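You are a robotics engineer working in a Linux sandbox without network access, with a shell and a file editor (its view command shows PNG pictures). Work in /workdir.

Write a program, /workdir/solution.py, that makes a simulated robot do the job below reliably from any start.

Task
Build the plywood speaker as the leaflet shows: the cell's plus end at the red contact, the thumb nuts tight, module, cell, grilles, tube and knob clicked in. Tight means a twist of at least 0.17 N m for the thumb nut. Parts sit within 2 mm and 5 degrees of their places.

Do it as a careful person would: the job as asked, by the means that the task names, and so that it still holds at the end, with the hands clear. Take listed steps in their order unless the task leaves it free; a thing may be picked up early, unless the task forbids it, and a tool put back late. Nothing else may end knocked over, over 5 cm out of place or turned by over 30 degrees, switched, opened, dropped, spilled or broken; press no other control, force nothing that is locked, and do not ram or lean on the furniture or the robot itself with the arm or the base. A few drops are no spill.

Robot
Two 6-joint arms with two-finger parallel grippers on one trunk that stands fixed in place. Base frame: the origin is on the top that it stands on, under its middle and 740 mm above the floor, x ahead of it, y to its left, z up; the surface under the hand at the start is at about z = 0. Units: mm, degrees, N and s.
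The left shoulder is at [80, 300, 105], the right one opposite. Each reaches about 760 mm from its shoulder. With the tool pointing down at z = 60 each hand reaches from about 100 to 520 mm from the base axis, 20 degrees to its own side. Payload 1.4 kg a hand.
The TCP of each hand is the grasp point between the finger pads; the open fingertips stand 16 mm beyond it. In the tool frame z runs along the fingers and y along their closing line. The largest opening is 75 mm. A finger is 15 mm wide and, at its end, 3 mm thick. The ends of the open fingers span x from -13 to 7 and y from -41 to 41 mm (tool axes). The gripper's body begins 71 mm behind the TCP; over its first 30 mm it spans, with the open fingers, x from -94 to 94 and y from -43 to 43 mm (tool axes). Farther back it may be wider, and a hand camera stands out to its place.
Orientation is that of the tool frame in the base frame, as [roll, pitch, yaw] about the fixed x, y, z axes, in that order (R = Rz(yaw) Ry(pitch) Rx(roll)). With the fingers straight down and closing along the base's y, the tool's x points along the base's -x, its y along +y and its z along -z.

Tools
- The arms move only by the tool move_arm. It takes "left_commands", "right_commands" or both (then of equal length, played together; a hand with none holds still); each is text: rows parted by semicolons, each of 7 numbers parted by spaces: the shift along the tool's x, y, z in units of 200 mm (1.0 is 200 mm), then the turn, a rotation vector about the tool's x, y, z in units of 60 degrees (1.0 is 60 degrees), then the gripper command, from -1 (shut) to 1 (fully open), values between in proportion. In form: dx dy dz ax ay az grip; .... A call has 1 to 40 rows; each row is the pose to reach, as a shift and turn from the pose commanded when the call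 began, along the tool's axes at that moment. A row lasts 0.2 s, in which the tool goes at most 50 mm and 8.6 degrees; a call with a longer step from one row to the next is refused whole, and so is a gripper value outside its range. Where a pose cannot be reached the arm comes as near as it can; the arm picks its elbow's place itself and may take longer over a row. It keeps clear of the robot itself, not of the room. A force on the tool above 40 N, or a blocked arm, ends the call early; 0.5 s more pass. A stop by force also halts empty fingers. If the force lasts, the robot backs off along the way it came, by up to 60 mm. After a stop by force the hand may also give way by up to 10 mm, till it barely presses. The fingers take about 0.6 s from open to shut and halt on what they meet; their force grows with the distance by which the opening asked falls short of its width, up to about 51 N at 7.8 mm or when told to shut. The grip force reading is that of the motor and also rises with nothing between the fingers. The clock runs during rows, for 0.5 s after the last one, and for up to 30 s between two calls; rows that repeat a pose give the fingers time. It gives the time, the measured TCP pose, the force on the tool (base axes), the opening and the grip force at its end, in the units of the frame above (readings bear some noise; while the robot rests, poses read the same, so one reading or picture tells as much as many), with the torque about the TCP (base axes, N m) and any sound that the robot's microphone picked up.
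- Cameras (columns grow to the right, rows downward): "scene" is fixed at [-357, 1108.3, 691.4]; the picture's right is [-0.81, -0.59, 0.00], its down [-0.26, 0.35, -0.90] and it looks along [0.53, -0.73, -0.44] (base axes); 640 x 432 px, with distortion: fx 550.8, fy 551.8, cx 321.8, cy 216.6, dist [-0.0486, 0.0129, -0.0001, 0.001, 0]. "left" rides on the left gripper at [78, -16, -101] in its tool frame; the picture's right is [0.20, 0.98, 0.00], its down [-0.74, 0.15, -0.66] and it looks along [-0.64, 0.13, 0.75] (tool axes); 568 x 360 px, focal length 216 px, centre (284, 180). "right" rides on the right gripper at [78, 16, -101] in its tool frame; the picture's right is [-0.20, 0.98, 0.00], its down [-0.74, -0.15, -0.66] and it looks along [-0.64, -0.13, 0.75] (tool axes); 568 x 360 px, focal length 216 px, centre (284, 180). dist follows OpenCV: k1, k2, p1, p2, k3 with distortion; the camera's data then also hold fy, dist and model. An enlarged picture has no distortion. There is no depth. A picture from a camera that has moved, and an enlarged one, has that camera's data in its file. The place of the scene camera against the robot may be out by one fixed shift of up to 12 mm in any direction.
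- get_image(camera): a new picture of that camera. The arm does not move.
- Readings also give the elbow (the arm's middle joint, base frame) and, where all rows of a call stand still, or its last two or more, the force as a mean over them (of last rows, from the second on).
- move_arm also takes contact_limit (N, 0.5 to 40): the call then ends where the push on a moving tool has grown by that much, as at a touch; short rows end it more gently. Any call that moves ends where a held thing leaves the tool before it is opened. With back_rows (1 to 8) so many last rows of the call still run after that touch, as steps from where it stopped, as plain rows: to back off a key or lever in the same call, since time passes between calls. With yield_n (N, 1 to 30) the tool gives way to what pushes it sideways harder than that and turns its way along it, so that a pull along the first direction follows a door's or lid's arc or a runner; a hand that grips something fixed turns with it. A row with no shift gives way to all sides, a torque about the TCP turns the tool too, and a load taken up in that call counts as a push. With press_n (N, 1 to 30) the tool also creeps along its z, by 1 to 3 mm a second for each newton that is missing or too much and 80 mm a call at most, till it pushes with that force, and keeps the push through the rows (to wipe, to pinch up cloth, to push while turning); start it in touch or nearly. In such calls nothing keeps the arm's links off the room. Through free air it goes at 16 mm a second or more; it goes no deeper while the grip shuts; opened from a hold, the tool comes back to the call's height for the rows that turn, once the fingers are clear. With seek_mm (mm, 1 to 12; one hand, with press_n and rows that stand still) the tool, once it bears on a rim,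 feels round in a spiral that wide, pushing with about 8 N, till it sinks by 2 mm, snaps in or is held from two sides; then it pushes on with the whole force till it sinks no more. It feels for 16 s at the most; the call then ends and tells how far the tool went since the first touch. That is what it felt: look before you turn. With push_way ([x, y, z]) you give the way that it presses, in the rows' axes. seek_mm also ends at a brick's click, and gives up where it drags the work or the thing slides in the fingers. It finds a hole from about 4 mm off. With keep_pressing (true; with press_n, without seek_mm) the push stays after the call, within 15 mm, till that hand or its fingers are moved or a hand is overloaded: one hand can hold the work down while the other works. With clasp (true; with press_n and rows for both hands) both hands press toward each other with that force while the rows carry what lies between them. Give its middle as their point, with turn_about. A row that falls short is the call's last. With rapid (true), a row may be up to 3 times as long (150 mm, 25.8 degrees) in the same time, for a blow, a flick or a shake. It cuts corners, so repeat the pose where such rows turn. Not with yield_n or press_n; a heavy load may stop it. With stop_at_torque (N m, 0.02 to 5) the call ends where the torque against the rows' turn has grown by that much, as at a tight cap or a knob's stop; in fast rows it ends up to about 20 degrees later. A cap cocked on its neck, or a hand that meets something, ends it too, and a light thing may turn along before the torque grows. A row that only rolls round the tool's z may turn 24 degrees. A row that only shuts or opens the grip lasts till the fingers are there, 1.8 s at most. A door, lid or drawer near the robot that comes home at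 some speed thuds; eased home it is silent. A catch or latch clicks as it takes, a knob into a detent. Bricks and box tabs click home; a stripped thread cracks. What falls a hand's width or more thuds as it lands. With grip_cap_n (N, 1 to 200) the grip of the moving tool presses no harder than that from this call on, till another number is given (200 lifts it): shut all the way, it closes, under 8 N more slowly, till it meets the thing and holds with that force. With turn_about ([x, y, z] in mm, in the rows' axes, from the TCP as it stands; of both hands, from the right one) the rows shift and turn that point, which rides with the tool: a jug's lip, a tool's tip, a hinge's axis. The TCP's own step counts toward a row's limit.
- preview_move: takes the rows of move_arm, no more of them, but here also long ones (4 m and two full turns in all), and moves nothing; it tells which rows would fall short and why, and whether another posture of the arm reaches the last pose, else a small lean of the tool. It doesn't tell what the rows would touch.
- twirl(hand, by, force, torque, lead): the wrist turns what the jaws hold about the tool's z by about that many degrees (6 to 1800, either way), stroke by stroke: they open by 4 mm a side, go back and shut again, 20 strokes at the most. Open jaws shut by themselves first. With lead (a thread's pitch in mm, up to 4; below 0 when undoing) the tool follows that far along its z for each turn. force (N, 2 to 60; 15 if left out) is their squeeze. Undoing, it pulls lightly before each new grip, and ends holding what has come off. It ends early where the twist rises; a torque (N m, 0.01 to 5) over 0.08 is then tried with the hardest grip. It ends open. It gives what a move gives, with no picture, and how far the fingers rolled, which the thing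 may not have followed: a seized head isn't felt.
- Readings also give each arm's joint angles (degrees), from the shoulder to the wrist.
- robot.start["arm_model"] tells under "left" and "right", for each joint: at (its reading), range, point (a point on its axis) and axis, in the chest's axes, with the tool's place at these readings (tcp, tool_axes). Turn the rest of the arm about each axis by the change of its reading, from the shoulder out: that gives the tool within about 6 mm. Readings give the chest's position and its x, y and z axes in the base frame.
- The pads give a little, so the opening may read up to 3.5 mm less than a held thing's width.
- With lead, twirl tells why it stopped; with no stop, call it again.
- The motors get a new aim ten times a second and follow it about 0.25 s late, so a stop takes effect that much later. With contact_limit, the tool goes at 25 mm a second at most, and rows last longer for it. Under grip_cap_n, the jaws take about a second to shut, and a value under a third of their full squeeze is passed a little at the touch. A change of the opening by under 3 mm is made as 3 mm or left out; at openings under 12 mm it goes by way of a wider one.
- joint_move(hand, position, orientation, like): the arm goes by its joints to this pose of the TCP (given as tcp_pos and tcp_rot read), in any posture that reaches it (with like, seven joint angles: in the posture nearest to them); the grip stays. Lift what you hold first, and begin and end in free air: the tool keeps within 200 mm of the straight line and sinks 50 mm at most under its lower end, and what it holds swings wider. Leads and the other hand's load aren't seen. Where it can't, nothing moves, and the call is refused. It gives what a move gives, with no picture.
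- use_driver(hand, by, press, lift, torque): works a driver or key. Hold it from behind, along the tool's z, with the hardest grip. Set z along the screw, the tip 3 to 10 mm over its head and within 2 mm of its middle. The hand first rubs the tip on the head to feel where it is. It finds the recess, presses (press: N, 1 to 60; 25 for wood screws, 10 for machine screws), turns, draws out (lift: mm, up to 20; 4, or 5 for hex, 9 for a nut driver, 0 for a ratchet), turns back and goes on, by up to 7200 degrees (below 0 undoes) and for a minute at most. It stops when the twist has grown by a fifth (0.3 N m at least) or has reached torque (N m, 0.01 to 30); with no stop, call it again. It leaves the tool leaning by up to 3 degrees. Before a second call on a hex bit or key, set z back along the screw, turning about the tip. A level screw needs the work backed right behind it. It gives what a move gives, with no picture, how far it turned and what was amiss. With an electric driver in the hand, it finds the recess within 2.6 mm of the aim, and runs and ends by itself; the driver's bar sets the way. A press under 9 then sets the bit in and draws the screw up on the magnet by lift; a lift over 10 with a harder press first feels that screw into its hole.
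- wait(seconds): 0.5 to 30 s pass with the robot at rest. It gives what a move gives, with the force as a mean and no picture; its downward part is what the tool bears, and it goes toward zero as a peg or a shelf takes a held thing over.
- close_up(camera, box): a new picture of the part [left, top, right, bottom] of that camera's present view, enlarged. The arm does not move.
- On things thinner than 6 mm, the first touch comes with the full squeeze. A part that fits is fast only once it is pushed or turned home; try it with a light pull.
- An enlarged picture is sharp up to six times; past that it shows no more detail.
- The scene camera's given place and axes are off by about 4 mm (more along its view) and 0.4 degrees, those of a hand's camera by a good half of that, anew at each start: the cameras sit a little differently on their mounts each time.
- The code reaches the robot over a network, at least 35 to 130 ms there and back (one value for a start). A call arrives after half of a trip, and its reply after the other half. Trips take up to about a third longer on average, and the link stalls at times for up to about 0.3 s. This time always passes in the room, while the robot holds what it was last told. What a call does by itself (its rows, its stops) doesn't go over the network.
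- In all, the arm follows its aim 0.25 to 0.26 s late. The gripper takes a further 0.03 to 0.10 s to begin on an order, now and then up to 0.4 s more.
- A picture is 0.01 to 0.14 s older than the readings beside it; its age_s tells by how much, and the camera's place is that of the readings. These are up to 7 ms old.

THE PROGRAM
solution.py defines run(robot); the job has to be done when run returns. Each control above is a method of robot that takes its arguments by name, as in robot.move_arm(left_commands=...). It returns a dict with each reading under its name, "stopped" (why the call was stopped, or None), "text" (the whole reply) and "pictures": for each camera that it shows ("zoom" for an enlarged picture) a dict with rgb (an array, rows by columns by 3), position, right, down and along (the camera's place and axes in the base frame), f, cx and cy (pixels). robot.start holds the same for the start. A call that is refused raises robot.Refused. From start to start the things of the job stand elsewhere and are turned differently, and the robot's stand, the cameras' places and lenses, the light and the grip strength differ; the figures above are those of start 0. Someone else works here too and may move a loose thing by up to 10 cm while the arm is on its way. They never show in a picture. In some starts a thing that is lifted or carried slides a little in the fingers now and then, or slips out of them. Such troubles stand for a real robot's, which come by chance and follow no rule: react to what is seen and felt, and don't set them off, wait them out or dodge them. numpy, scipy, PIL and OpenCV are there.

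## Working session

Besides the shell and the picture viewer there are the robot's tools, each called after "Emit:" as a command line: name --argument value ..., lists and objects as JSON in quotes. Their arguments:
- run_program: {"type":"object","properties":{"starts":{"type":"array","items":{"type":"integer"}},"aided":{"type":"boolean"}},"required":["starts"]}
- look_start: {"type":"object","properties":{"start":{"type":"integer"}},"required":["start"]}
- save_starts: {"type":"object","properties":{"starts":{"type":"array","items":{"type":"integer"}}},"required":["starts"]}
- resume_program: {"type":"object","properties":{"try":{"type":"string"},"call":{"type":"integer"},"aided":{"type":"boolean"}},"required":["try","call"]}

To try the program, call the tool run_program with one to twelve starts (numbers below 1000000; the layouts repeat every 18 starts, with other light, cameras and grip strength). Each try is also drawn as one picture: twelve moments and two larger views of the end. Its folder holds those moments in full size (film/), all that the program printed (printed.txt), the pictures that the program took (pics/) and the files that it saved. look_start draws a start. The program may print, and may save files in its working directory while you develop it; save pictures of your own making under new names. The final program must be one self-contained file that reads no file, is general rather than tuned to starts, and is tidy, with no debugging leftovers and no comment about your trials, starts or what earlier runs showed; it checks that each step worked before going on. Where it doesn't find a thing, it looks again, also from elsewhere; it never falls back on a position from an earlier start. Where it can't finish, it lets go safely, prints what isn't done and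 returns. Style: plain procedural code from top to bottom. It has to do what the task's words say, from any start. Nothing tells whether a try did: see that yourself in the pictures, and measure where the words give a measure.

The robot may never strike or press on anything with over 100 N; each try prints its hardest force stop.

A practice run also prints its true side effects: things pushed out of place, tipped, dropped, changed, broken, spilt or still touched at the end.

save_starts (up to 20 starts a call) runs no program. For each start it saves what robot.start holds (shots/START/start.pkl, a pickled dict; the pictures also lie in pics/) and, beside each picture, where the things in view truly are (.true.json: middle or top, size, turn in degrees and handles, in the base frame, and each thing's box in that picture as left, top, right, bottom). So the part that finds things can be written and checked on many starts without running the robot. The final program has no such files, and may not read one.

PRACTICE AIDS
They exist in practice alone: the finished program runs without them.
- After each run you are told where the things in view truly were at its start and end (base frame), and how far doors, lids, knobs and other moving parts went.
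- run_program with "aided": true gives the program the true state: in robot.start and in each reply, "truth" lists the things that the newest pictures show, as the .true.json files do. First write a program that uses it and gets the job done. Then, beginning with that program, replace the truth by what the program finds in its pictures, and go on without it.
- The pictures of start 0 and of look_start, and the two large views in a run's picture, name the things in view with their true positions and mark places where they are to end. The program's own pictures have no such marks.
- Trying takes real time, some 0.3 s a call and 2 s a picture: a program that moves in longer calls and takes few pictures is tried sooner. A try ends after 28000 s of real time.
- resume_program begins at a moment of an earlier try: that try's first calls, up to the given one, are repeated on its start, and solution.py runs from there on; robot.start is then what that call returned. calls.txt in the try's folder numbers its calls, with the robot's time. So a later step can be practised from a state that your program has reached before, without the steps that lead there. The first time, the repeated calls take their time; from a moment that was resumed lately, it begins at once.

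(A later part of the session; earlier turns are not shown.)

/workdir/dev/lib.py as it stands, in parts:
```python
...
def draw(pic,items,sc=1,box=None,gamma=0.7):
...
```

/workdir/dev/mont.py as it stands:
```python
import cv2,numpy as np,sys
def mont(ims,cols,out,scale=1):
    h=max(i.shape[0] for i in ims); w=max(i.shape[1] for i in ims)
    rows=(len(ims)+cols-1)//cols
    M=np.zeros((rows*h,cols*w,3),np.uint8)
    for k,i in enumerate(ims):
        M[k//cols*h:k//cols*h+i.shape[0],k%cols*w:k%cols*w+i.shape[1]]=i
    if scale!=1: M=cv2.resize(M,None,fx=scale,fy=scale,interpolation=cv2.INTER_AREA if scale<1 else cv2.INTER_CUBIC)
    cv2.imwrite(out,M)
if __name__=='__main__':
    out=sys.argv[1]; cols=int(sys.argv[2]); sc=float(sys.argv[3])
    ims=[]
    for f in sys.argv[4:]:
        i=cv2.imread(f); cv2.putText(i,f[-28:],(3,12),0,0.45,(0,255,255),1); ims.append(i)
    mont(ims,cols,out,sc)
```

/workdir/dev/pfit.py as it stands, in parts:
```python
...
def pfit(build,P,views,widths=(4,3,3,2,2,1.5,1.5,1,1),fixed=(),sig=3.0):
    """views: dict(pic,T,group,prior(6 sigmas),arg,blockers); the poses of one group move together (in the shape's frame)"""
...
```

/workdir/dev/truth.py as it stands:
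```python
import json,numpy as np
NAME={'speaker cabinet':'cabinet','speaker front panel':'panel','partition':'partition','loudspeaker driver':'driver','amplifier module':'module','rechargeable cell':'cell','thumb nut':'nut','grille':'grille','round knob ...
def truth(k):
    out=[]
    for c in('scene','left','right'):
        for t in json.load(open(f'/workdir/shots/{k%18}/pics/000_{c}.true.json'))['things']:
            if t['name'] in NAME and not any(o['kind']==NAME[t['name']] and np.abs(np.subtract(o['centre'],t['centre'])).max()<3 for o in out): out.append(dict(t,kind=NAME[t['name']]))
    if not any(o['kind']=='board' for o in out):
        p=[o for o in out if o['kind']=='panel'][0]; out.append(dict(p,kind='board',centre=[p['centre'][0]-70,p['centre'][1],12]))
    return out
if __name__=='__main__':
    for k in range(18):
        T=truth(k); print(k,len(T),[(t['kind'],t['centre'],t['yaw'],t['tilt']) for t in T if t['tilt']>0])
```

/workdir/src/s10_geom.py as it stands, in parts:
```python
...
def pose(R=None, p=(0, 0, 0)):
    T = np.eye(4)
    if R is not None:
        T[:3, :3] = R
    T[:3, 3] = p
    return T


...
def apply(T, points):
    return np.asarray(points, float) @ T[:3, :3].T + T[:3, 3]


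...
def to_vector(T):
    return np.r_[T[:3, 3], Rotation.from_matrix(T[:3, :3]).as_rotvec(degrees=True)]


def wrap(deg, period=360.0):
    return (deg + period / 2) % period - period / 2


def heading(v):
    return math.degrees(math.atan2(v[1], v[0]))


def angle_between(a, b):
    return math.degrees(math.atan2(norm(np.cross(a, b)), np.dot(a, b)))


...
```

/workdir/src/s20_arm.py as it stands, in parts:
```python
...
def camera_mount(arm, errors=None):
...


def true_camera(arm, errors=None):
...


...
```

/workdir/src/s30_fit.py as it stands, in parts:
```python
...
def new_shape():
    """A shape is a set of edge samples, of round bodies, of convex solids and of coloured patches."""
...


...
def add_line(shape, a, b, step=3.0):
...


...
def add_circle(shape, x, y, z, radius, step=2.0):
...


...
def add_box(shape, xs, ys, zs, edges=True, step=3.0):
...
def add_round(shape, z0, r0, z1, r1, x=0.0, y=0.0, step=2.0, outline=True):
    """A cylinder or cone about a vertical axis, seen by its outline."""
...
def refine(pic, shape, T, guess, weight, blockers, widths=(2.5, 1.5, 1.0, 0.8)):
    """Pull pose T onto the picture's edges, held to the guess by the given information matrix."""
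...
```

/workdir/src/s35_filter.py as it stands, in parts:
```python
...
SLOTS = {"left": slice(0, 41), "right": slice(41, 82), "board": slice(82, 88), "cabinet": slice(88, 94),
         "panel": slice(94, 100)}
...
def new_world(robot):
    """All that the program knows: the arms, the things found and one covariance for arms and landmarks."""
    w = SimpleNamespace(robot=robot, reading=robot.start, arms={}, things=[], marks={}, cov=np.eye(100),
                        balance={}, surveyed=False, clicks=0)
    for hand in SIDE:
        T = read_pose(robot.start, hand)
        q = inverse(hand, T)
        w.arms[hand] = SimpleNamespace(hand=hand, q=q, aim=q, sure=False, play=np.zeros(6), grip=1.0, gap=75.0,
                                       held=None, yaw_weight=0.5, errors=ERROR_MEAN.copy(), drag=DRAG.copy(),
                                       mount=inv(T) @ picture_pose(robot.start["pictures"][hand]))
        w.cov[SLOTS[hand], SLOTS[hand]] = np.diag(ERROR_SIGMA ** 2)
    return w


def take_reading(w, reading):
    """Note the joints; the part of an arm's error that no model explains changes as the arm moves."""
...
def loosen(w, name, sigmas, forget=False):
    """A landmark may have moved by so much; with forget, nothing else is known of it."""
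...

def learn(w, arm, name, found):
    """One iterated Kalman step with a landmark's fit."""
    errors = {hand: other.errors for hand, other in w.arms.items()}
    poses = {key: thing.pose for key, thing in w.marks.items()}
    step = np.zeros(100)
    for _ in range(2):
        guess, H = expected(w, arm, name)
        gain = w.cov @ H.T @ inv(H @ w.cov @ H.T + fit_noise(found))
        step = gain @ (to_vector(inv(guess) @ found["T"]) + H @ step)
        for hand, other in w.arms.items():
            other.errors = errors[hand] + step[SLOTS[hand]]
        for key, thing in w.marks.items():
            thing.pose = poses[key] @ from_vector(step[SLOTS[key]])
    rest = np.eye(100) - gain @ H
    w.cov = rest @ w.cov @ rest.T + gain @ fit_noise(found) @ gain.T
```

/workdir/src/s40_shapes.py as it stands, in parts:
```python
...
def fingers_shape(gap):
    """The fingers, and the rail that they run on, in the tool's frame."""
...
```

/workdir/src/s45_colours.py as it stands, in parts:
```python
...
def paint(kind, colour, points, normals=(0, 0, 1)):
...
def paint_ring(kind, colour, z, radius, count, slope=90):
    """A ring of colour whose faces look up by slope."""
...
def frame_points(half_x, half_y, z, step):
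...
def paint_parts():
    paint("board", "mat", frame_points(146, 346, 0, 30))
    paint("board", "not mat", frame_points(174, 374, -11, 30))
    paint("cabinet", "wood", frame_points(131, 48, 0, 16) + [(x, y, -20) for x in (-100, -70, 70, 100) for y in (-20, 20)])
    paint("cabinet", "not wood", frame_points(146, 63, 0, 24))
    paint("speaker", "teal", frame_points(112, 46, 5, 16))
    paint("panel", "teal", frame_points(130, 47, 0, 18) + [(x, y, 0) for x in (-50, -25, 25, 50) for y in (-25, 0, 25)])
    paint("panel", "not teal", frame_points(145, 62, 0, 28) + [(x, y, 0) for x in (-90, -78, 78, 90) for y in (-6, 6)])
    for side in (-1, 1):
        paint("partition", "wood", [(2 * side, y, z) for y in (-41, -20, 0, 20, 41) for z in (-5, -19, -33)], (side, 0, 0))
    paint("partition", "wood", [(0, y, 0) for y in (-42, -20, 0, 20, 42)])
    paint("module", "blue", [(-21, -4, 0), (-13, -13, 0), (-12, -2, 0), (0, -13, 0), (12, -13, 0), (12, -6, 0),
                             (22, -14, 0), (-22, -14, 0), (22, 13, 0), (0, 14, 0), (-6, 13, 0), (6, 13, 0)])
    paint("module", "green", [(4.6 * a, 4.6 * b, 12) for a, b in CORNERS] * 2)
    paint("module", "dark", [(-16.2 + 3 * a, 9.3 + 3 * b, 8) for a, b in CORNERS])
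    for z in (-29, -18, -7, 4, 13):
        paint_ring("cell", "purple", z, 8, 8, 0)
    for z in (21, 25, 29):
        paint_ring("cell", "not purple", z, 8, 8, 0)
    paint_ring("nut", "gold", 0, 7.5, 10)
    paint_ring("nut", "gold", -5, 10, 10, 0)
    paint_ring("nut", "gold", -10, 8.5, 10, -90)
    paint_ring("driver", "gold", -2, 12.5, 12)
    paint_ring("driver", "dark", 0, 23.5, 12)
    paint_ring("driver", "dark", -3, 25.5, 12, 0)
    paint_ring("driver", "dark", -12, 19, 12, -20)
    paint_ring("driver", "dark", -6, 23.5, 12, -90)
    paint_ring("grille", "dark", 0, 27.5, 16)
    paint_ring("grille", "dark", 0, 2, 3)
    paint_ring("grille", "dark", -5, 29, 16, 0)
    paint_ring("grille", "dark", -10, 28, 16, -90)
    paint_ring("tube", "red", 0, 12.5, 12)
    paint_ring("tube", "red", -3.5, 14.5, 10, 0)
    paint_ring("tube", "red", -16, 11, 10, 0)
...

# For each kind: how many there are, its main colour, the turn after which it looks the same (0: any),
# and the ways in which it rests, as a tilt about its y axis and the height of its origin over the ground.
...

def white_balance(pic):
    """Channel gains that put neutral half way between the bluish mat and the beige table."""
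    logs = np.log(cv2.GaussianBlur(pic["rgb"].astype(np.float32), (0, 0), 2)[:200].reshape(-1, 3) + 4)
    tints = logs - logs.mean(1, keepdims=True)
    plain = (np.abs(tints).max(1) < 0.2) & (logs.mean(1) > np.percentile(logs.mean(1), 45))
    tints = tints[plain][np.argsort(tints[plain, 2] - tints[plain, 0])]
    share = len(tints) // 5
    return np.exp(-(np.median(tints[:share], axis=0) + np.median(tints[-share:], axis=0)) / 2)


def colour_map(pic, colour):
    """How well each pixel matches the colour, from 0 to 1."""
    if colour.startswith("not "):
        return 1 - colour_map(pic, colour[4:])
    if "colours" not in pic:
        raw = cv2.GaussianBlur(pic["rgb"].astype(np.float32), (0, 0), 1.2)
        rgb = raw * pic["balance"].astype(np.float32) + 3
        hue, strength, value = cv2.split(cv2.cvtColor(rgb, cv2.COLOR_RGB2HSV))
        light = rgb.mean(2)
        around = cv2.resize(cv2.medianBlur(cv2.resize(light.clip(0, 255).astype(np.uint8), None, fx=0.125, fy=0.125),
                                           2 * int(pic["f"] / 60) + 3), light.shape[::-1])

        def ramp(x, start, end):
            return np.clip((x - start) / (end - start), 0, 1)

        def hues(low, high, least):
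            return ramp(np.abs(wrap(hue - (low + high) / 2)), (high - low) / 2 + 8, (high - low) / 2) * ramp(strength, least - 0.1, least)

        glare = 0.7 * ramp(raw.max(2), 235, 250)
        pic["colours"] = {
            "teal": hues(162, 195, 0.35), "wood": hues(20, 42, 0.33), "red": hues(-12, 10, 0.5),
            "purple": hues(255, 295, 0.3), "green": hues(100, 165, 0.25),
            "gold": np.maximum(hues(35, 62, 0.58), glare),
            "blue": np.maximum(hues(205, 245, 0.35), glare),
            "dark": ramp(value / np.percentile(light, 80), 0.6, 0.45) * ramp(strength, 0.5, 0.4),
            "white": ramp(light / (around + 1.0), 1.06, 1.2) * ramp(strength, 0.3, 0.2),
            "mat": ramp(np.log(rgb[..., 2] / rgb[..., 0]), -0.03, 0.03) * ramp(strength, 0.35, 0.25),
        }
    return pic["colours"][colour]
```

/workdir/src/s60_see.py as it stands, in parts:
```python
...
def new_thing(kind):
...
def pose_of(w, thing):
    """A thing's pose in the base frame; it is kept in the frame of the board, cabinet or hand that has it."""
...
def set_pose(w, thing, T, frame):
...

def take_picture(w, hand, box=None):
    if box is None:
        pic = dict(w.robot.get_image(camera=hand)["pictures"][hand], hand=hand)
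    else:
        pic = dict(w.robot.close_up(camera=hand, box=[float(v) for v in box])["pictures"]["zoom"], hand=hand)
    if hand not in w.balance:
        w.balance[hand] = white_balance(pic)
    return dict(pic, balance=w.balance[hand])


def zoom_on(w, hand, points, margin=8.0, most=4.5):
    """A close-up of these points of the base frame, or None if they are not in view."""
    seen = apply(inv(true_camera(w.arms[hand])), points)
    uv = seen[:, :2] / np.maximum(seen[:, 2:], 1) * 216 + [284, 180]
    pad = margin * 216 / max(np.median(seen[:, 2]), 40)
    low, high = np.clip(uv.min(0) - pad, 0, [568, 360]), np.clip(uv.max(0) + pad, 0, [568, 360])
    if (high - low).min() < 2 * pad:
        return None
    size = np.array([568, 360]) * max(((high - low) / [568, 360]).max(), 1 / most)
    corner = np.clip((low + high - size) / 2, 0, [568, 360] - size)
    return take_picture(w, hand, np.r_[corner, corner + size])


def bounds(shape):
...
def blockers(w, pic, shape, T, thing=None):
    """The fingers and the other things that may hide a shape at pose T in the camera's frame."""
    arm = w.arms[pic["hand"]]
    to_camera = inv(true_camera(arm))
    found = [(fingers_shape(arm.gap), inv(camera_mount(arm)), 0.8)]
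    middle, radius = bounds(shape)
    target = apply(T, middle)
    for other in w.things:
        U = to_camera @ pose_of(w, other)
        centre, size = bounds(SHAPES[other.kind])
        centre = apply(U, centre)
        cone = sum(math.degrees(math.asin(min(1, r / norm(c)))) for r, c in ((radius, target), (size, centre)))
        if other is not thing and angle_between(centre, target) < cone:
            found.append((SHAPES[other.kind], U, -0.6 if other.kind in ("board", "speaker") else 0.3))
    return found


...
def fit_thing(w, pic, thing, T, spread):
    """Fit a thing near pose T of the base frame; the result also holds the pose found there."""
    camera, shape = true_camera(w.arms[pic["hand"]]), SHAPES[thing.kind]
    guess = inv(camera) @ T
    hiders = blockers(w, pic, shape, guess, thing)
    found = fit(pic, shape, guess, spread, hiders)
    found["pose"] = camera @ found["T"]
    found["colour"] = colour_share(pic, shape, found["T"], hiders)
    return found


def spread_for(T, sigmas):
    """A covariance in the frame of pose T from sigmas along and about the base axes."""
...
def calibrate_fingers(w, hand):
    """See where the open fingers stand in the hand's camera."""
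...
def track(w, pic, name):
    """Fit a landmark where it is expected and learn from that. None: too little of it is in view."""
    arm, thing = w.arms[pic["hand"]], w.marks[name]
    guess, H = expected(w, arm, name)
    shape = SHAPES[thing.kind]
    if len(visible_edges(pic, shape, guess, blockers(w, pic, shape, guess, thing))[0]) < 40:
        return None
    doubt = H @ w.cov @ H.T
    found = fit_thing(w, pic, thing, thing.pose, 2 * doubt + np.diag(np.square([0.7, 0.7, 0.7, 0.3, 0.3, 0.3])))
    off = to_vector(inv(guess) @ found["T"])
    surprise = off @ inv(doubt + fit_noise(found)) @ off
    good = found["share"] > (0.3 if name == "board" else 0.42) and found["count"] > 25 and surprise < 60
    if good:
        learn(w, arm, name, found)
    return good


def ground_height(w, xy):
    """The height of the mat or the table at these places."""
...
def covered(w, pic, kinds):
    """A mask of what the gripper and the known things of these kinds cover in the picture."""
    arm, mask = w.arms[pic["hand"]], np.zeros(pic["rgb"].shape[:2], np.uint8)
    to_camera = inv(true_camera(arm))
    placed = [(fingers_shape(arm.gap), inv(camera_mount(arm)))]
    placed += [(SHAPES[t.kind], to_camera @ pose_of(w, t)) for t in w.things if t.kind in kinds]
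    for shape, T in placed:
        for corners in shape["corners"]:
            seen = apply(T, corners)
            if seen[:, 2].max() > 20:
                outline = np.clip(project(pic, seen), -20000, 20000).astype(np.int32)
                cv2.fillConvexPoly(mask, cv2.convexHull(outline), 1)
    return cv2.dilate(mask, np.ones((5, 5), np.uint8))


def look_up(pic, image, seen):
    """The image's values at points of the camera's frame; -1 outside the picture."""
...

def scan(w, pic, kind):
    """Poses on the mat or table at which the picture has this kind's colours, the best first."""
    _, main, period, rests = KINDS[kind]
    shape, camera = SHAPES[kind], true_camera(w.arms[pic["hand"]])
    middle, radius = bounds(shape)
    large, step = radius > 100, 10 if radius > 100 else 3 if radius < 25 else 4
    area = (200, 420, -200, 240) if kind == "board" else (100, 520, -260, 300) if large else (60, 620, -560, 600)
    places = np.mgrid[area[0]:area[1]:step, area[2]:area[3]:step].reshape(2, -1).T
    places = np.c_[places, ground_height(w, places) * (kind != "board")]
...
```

View /workdir/v/a.png

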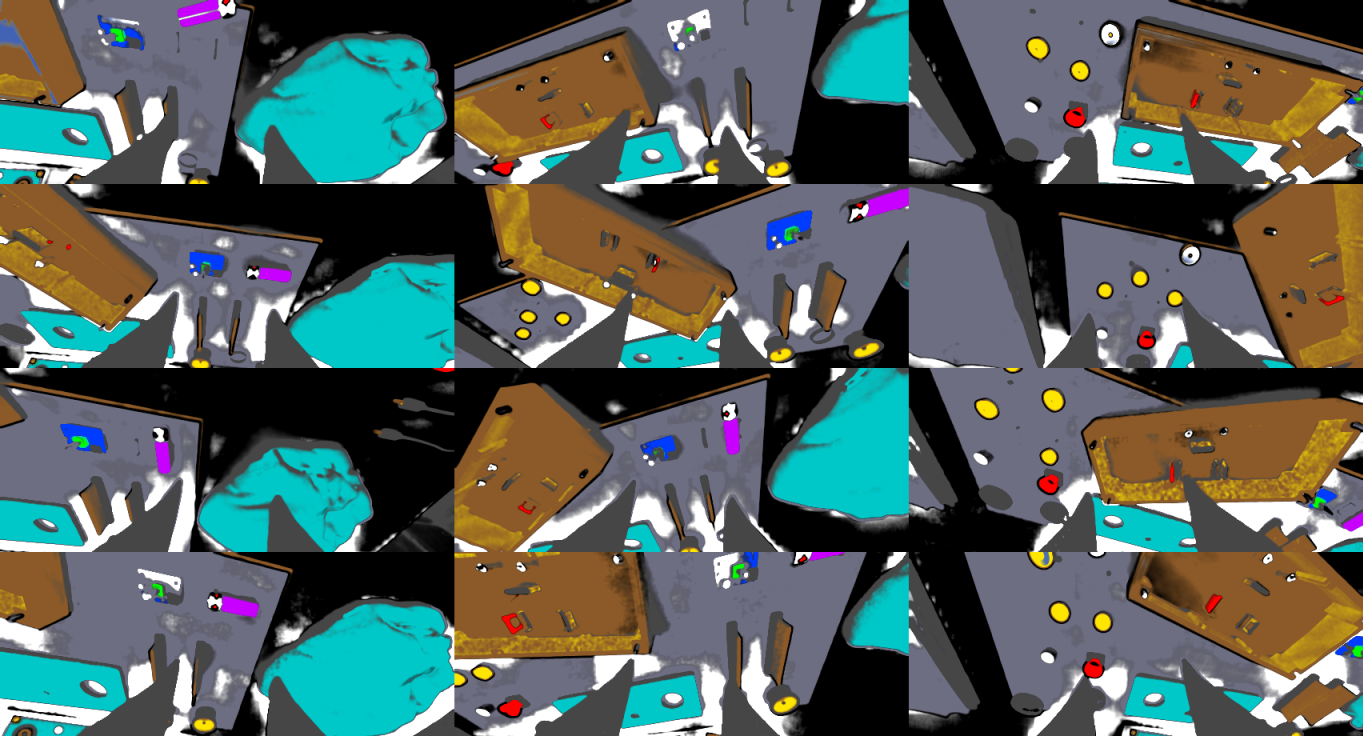

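```bash
cd /workdir && python3 - <<'E'
p='/workdir/src/s45_colours.py'; s=open(p).read()
a=s.index("        light = rgb.mean(2)\n"); b=s.index("        def ramp")
s=s[:a]+'''        light = rgb.mean(2)
        level = np.percentile(light, 80)
        plain = (strength < 0.3) & (light > 0.5 * level)
        reach = pic["f"] / 14
        around = cv2.blur(light * plain, (int(3 * reach),) * 2) / (cv2.blur(plain.astype(np.float32), (int(3 * reach),) * 2) + 1e-3)

'''+s[b:]
s=s.replace("value / np.percentile(light, 80)","value / level")
s=s.replace('''ramp(light / (around + 1.0), 1.06, 1.2) * ramp(strength, 0.3, 0.2),''','''ramp(light / (around + 1.0), 1.08, 1.2) * ramp(strength, 0.3, 0.2), "plain": plain,''')
open(p,'w').write(s)

p='/workdir/src/s60_see.py'; s=open(p).read()
a=s.index("def take_picture"); b=s.index("def zoom_on")
s=s[:a]+'''def take_picture(w, hand, box=None):
    """A picture, or a close-up, with where its camera truly was and what the fingers hid."""
    arm = w.arms[hand]
    if box is None:
        pic = w.robot.get_image(camera=hand)["pictures"][hand]
    else:
        pic = w.robot.close_up(camera=hand, box=[float(v) for v in box])["pictures"]["zoom"]
    return dict(pic, hand=hand, balance=arm.balance, camera=true_camera(arm),
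                fingers=(fingers_shape(arm.gap), inv(camera_mount(arm)), 0.8))


'''+s[b:]
s=s.replace('''    arm = w.arms[pic["hand"]]
    to_camera = inv(true_camera(arm))
    found = [(fingers_shape(arm.gap), inv(camera_mount(arm)), 0.8)]
''','''    to_camera, found = inv(pic["camera"]), [pic["fingers"]]
''')
s=s.replace('camera, shape = true_camera(w.arms[pic["hand"]]), SHAPES[thing.kind]','camera, shape = pic["camera"], SHAPES[thing.kind]')
s=s.replace('''    shape = SHAPES[thing.kind]
    if len(visible''','''    shape, pic["camera"] = SHAPES[thing.kind], true_camera(arm)
    if len(visible''')
s=s.replace('''        learn(w, arm, name, found)
    return good''','''        learn(w, arm, name, found)
        pic["camera"] = true_camera(arm)
    return good''')
s=s.replace('''    arm, mask = w.arms[pic["hand"]], np.zeros(pic["rgb"].shape[:2], np.uint8)
    to_camera = inv(true_camera(arm))
    placed = [(fingers_shape(arm.gap), inv(camera_mount(arm)))]
    placed += [(SHAPES[t.kind], to_camera @ pose_of(w, t)) for t in w.things if t.kind in kinds]
''','''    mask = np.zeros(pic["rgb"].shape[:2], np.uint8)
    placed = [pic["fingers"][:2]]
    placed += [(SHAPES[t.kind], inv(pic["camera"]) @ pose_of(w, t)) for t in w.things if t.kind in kinds]
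''')
a=s.index("def scan(")
s=s[:a]+'''def colour_votes(pic, shape, maps, R, places):
    """For the shape turned by R at each place: its patches' summed match, and how many show and should."""
    origins = apply(inv(pic["camera"]), places).astype(np.float32)
    R = (pic["camera"][:3, :3].T @ R).astype(np.float32)
    votes = np.zeros((3, len(places)))
    for colour, points, normals in shape["patches"]:
        values = look_up(pic, maps[colour], origins[:, None] + points.astype(np.float32) @ R.T)
        facing = origins @ (normals @ R.T).T < -0.25 * norm(origins, axis=1, keepdims=True)
        votes += [(facing * values.clip(0, 1)).sum(1), (facing & (values >= 0)).sum(1), facing.sum(1)]
    return votes


def masked_maps(pic, shape, unseen):
    return {colour: np.where(unseen, -1, colour_map(pic, colour)) for colour, _, _ in shape["patches"]}


def ground_grid(w, area, step):
    places = np.mgrid[area[0]:area[1]:step, area[2]:area[3]:step].reshape(2, -1).T
    return np.c_[places, ground_height(w, places)]


def scan_large(w, pics, kind):
    """The pose at which these pictures together best show the board's, cabinet's or panel's colours."""
    shape, height = SHAPES[kind], KINDS[kind][2][0][1]
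    places = ground_grid(w, (200, 440, -200, 240) if kind == "board" else (100, 520, -240, 280), 10)
    places[:, 2] = 11 * (kind != "board") + height
    maps = [masked_maps(pic, shape, covered(w, pic, []) | (~colour_map(pic, "plain") & (kind == "board"))) for pic in pics]
    best = (-1.0, None)
    for yaws in (np.arange(-3, 4, 3) if kind == "board" else np.arange(0, 180, 12), np.arange(-9, 10, 3)):
        if best[1] is not None:
            places, yaws = best[1][:3, 3] + np.mgrid[-16:17:4, -16:17:4, :1].reshape(3, -1).T, yaws + heading(best[1][:, 0])
        for yaw in yaws:
            match, shown, full = sum(colour_votes(pic, shape, m, rz(yaw), places) for pic, m in zip(pics, maps))
            scores = (match - 0.62 * shown) / np.sqrt(shown + 0.05 * full + 1)
            if scores.max() > best[0]:
                best = (scores.max(), pose(rz(yaw), places[scores.argmax()]))
    return best[1]


def scan_small(w, pic, kind, rests):
    """Poses on the mat or table at which the picture has this kind's colours, the best first."""
    shape, main = SHAPES[kind], SHAPES[kind]["patches"][0][0]
    middle, radius = bounds(shape)
    maps = masked_maps(pic, shape, covered(w, pic, [k for k in SHAPES if k != "board"]))
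    near_main = cv2.blur(maps[main].clip(0, 1).astype(np.float32), (int(pic["f"] / 20) | 1,) * 2)
    grid = ground_grid(w, (60, 620, -560, 600), 3 if radius < 25 else 4)
    grid = grid[apply(inv(w.marks["board"].pose), grid)[:, 0] < 225]
    ways = np.array([rz(a)[:, 0] for a in range(0, 360, 30)])
    results = []
    for tilt, height in rests:
        places = grid + [0, 0, height]
        centres = apply(inv(pic["camera"]), places + [0, 0, (ry(tilt) @ middle)[2]])
        places = places[look_up(pic, near_main, centres) > 0.15]
        turn = 360 if tilt % 180 else KINDS[kind][1]
        for yaw in np.arange(0, max(turn, 1), 15 if turn < 360 or tilt != 19 else 45) if len(places) else ():
            R = rz(yaw) @ ry(tilt)
            match, shown, full = colour_votes(pic, shape, maps, R, places)
            scores = match / np.maximum(shown, 0.8 * np.maximum(full, 1))
            top = np.flatnonzero(scores > 0.6)
            outline = apply(inv(pic["camera"]), places[top, None] + np.vstack(shape["corners"])[::2] @ R.T)
            outmost = np.argmax(outline / outline[..., 2:] @ ways.T, axis=1)
            halo = np.take_along_axis(outline, outmost[..., None], axis=1) + 4 * ways
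            scores = scores[top] - 0.6 * look_up(pic, maps[main], halo).clip(0, 1).mean(1)
            results += [(scores[k], pose(R, places[top[k]])) for k in np.argsort(-scores)[:40] if scores[k] > 0.55]
    best = []
    for score, T in sorted(results, key=lambda result: -result[0]):
        rivals = [U for _, U in best if norm(U[:2, 3] - T[:2, 3]) < radius]
        if len(best) < 8 and len(rivals) < 2 and all(norm(to_vector(inv(U) @ T)[3:]) > 17 for U in rivals):
            best.append((score, T))
    return best
'''
open(p,'w').write(s)

p='/workdir/src/s45_colours.py'; s=open(p).read()
a=s.index("# For each kind"); b=s.index("def white_balance")
s=s[:a]+'''# For each kind: how many there are, the turn about its z after which it looks the same (0: any), and the
# ways in which it rests, as a tilt about its y axis and the height of its origin over the ground.
KINDS = {
    "board": (1, 360, [(0, 11)]),
    "panel": (1, 360, [(0, 15)]),
    "cabinet": (1, 360, [(0, 61)]),
    "partition": (2, 180, [(0, 46)]),
    "driver": (2, 0, [(0, 34), (69, 26)]),
    "module": (1, 360, [(0, 10)]),
    "cell": (1, 0, [(90, 10)]),
    "grille": (2, 0, [(0, 10), (19, 8)]),
    "tube": (1, 0, [(0, 30)]),
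    "nut": (4, 0, [(0, 15)]),
    "knob": (1, 0, [(0, 16.5)]),
}


'''+s[b:]
s=s.replace('''    paint_ring("driver", "gold", -2, 12.5, 12)
    paint_ring("driver", "dark", 0, 23.5, 12)
''','''    paint_ring("driver", "dark", 0, 23.5, 12)
    paint_ring("driver", "gold", -2, 12.5, 12)
''')
open(p,'w').write(s)
p='/workdir/src/s35_filter.py'; s=open(p).read()
s=s.replace("balance={}, surveyed","surveyed").replace("held=None, yaw_weight","held=None, balance=None, yaw_weight")
open(p,'w').write(s)
E
cat > src/s65_survey.py <<'E'
# ---------------------------------------------------------------- finding the things

LANDMARKS = ("board", "panel", "cabinet")
SMALL_KINDS = [kind for kind in KINDS if kind not in LANDMARKS]
TILES = ((0, 0, 300, 190), (268, 0, 568, 190))
TURN_ROUND = pose(rz(180))


def add_landmark(w, name, T):
    w.marks[name] = new_thing(name)
    w.marks[name].pose = T
    w.things.append(w.marks[name])
    loosen(w, name, {"board": [18, 18, 0.3, 0.02, 0.02, 2], "panel": [15, 15, 4, 0.3, 0.3, 5],
                     "cabinet": [15, 15, 3, 2, 2, 5]}[name], forget=True)


def turned_round(w, pics, name):
    """Evidence that a landmark stands the other way round than is thought."""
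    thing, evidence = w.marks[name], 0.0
    shape = SHAPES[thing.kind]
    for pic in pics:
        guess = inv(pic["camera"]) @ thing.pose
        hiders = blockers(w, pic, shape, guess, thing)
        for sign, T in ((-1, guess), (1, guess @ TURN_ROUND)):
            found = refine(pic, shape, T, T, np.diag([2, 2, 2, 20, 20, 20.0]), hiders, (1.5, 1.0))
            evidence += sign * found["count"] * (1 - 0.45 / max(found["share"], 0.01))
    return evidence


def turn_round(w, name):
    w.marks[name].pose = w.marks[name].pose @ TURN_ROUND
    signs = np.ones(100)
    signs[SLOTS[name]] = [-1, -1, 1, -1, -1, 1]
    w.cov = w.cov * np.outer(signs, signs)


def merit_of(found):
    return found["share"] * found["colour"]


def overlaps(w, thing, T):
    """Whether a thing at pose T would have its middle inside a known thing."""
    middle = apply(T, bounds(SHAPES[thing.kind])[0])
    others = [t for t in w.things if t is not thing and t.kind != "board"]
    return any((planes[:, :3] @ apply(inv(pose_of(w, t)), middle) + planes[:, 3]).max() < 3
               for t in others for planes in SHAPES[t.kind]["solids"])


def find_in(w, pic, kind, rests):
    """Things of this kind that the picture shows and that are not yet known."""
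    new = []
    for score, T in scan_small(w, pic, kind, rests):
        thing = new_thing(kind)
        found = fit_thing(w, pic, thing, T, spread_for(T, [4, 4, 2, 2.5, 2.5, 8]))
        thing.merit = merit_of(found) * min(1.0, found["count"] / 40) ** 0.5
        set_pose(w, thing, found["pose"], "board")
        thing.note = (score, found["share"], found["colour"], found["count"])
        new.append(thing)
    return sorted(new, key=lambda thing: -thing.merit)


def study_views(w, views):
    """Find the board, panel and cabinet in these views, learn the arms' errors from them, then find the rest."""
    now = w.reading
    for name in LANDMARKS:
        add_landmark(w, name, scan_large(w, [view.pics[0] for view in views], name))
    doubts = {"panel": 0.0, "cabinet": 0.0}
    for view in views:
        take_reading(w, view.reading)
        w.arms[view.hand].play = view.play
        for name in LANDMARKS[::-1]:
            view.ok = getattr(view, "ok", []) + [track(w, view.pics[0], name)]
        for tile in view.pics[1:]:
            tile["camera"] = view.pics[0]["camera"]
        for name in doubts:
            doubts[name] += turned_round(w, view.pics[1:], name)
        view.board = w.marks["board"].pose
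    for name in doubts:
        if doubts[name] > 0:
            turn_round(w, name)
    w.doubts = doubts
    take_reading(w, now)
    for view in views:
        for pic in view.pics:
            pic["camera"] = w.marks["board"].pose @ inv(view.board) @ pic["camera"]
E
cat > dev/t_survey.py <<'E'
from lib import *
from truth import truth
import sys
def load(k): return pickle.load(open(glob.glob(f'/workdir/runs/01[01]_start{k}/survey.pkl')[0],'rb'))
def world(k):
    st,log=load(k); w=new_world(SimpleNamespace(start=st)); views=[]
    for h in SIDE:
        E=[e for e in log if e['hand']==h]; arm=w.arms[h]; arm.balance=white_balance(E[2]['pics'][0])
        take_reading(w,E[1]['reading']); w.robot.close_up=lambda **kw:dict(pictures=dict(zoom=E[1]['pics'][3])); calibrate_fingers(w,h)
        for e in [E[2],E[3],E[1],E[4],E[0]]:
            take_reading(w,e['reading']); arm.play=e['play']
            pics=[dict(p,balance=arm.balance,camera=true_camera(arm),fingers=(fingers_shape(arm.gap),inv(camera_mount(arm)),0.8)) for p in e['pics'][:3]]
            views.append(SimpleNamespace(hand=h,reading=e['reading'],play=e['play'],pics=pics))
    return w,views
if __name__=='__main__':
  for k in map(int,sys.argv[1:]):
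    t=time.time(); w,views=world(k); T={t['kind']:t for t in truth(k)}
    study_views(w,views); s=f'{k} {time.time()-t:.0f}s '
    for n,z in zip(LANDMARKS,(11,26,72)):
        U=w.marks[n].pose; s+=' %s(%.1f,%.1f,%.1f,%.1f,t%.1f)'%(n[:3],*(U[:2,3]-T[n]['centre'][:2]),U[2,3]-z,wrap(heading(U[:3,0])-T[n]['yaw']-90*(n=='board')),angle_between(U[:3,2],[0,0,1]))
    print(s,{a:int(b) for a,b in w.doubts.items()},' '.join(''.join('-' if o is None else 'Y' if o else 'n' for o in v.ok) for v in views))
    for v in views:
        for p in v.pics:
            for x in('tones','distances','colours'): p.pop(x,0)
    w.robot=None; pickle.dump((w,views),open(f'/tmp/w{k}.pkl','wb'))
E
cd dev && (python3 t_survey.py 0 1 2 3 5 6 & python3 t_survey.py 7 12 13 16 17; wait)
```

```text
7 12s  boa(-0.4,-1.3,0.2,-1.1,t0.0) pan(2.9,-4.3,-12.0,-1.1,t1.2) cab(2.6,-1.8,-8.6,-0.6,t1.5) {'panel': 185, 'cabinet': -270} YYY YYn YYY --Y -Yn YYn YYn YYY -Yn -Yn
12 11s  boa(-0.8,0.4,0.0,0.1,t0.0) pan(-1.1,0.5,0.7,0.1,t0.3) cab(-2.6,-0.1,-5.1,0.4,t3.2) {'panel': 173, 'cabinet': 250} YYY YYY YYY --Y -YY YYY YYY -YY -YY -YY
13 10s  boa(-2.3,-2.0,0.0,0.0,t0.0) pan(-2.5,-2.1,0.3,0.1,t0.3) cab(-86.7,81.7,-0.5,-90.3,t1.7) {'panel': 147, 'cabinet': 5} YYY YYY YYY --Y -YY YYY YYY -YY -YY -YY
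16 11s  boa(-4.6,1.5,0.0,-0.1,t0.0) pan(-5.0,1.5,0.8,-0.1,t0.4) cab(-6.7,3.0,-5.2,-0.6,t3.3) {'panel': 185, 'cabinet': -271} YYY YYY -Yn --Y -YY YYY YYY YYY -YY -YY
17 11s  boa(3.8,4.7,0.0,1.3,t0.0) pan(2.9,6.0,0.6,1.1,t0.6) cab(2.7,1.7,-1.6,0.9,t0.7) {'panel': 200, 'cabinet': 229} YYY YYY YYY --Y -YY YYY YYY YYY -YY -YY
0 11s  boa(7.8,6.6,0.0,1.1,t0.0) pan(7.3,6.7,1.1,1.1,t0.2) cab(7.3,3.2,-0.3,1.2,t0.3) {'panel': 109, 'cabinet': 326} YYY YYY YYY -YY -YY YYY YYY -Yn --Y --Y
1 10s  boa(-1.3,1.2,0.0,0.2,t0.0) pan(-2.0,1.6,0.7,0.3,t0.5) cab(-2.8,0.8,-0.9,0.2,t0.7) {'panel': 192, 'cabinet': 291} YYY YYY YYY --Y -YY YYY YYY YYY -YY -YY
2 11s  boa(1.7,2.9,-0.0,-0.6,t0.0) pan(1.1,2.0,0.9,-0.6,t0.3) cab(0.4,3.4,-0.7,-0.6,t0.5) {'panel': 167, 'cabinet': 275} YYY YYY YYY --Y -YY YYY YYY YYY -YY -YY
3 12s  boa(-7.9,-9.3,-0.0,-1.2,t0.0) pan(-7.6,-10.3,0.2,-1.2,t0.4) cab(-7.6,-6.1,0.0,-1.2,t0.1) {'panel': 154, 'cabinet': 257} YYY YYY YYY --Y -YY YYY YYY YYY -YY -YY
5 11s  boa(-5.9,-2.8,0.0,-1.8,t0.0) pan(-5.3,-5.5,0.2,-1.7,t0.2) cab(-6.8,-0.9,-4.8,-1.5,t3.1) {'panel': 87, 'cabinet': -261} YYY YYY YYY -YY -YY YYY YYY -YY -YY -YY
6 9s  boa(-6.4,-3.6,0.0,-0.2,t0.0) pan(-6.5,-4.1,0.2,-0.3,t0.6) cab(-7.9,-3.4,-1.4,0.1,t0.6) {'panel': 98, 'cabinet': 276} YYY YYY -YY --Y -YY YYY YYY YYY -YY -YY
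```

```bash
cd /workdir && python3 - <<'E'
p='/workdir/src/s45_colours.py'; s=open(p).read()
s=s.replace('''    paint("cabinet", "not wood", frame_points(146, 63, 0, 24))
''','''    for z, facing in ((0, -1), (-61, 1)):
        beside = np.array(frame_points(147, 64, z, 24))
        paint("cabinet", "not wood", beside, np.trunc(beside / [147, 64, 99]) * facing + [0, 0, 0.25])
''')
open(p,'w').write(s)
E
cd dev && cat > boardfit.py <<'E'
from pfit import *
def build(g):
    s=new_shape(); add_box(s,(-160,160),(-360,360),(-11,-1),edges=False)
    for a in(-1,1):
        add_line(s,(a*g.mx,-350,0),(a*g.mx,350,0),5); add_line(s,(-150,a*g.my,0),(150,a*g.my,0),5)
        add_line(s,(a*g.ox,-350,-1),(a*g.ox,350,-1),5); add_line(s,(-150,a*g.oy,-1),(150,a*g.oy,-1),5)
    for y in(g.s0,g.s1): add_box(s,(g.sx-g.sl,g.sx+g.sl),(y-g.sw,y+g.sw),(0,g.sh),step=2.3)
    for y in(g.r0,g.r1):
        add_round(s,0,g.ro,g.rh,g.ro,g.rx,y,1.7); add_circle(s,g.rx,y,g.rh,g.ro,1.3); add_circle(s,g.rx,y,g.rh,g.ri,1.3); add_circle(s,g.rx,y,0,g.ro,1.3)
    add_box(s,(g.tx-g.tw,g.tx+g.tw),(g.ty-g.tw,g.ty+g.tw),(0,g.th),step=2.3)
    for y in(g.c0,g.c1): add_box(s,(g.cx-g.cl,g.cx+g.cl),(y-g.cw,y+g.cw),(0,2),step=1.3)
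    return s
P=dict(mx=157,my=357,ox=160,oy=360,s0=200,s1=260,sx=0,sl=50.5,sw=7,sh=8,r0=200,r1=285,rx=108,ro=21,ri=17,rh=8,tx=10,ty=-205,tw=16,th=8,c0=275,c1=315,cx=-110,cl=11,cw=2)
views=[]
for k in(1,2,6,17,12):
    w,V=pickle.load(open(f'/tmp/w{k}.pkl','rb')); B=w.marks['board']
    for i,v in enumerate(V):
        for p in v.pics[1:]:
            T=inv(p['camera'])@B.pose
            views.append(dict(pic=p,T=T,group=str((k,i)),prior=[1.5,1.5,1,.3,.3,.3],blockers=blockers(w,p,SHAPES['board'],T,B)))
P,off=pfit(build,P,views,(4,3,2,1.5,1),fixed=('ox','oy'))
mont([draw(v['pic'],[(v['shape'],v['fit'],v['blockers'])],1) for v in (views[5],views[7],views[10],views[11],views[19],views[25])],3,'../v/a.png')
E
time python3 boardfit.py
```

```text
{'mx': 156.56, 'my': 357.08, 's0': 200.8, 's1': 261.05, 'sx': 0.28, 'sl': 50.38, 'sw': 6.39, 'sh': 10.19, 'r0': 200.76, 'r1': 286.05, 'rx': 108.73, 'ro': 20.98, 'ri': 16.64, 'rh': 7.29, 'tx': 10.48, 'ty': -205.9, 'tw': 14.55, 'th': 8.66, 'c0': 275.03, 'c1': 316.43, 'cx': -110.29, 'cl': 10.87, 'cw': 1.16} share 0.67
real	0m40.171s
user	1m18.983s
sys	0m0.356s
```

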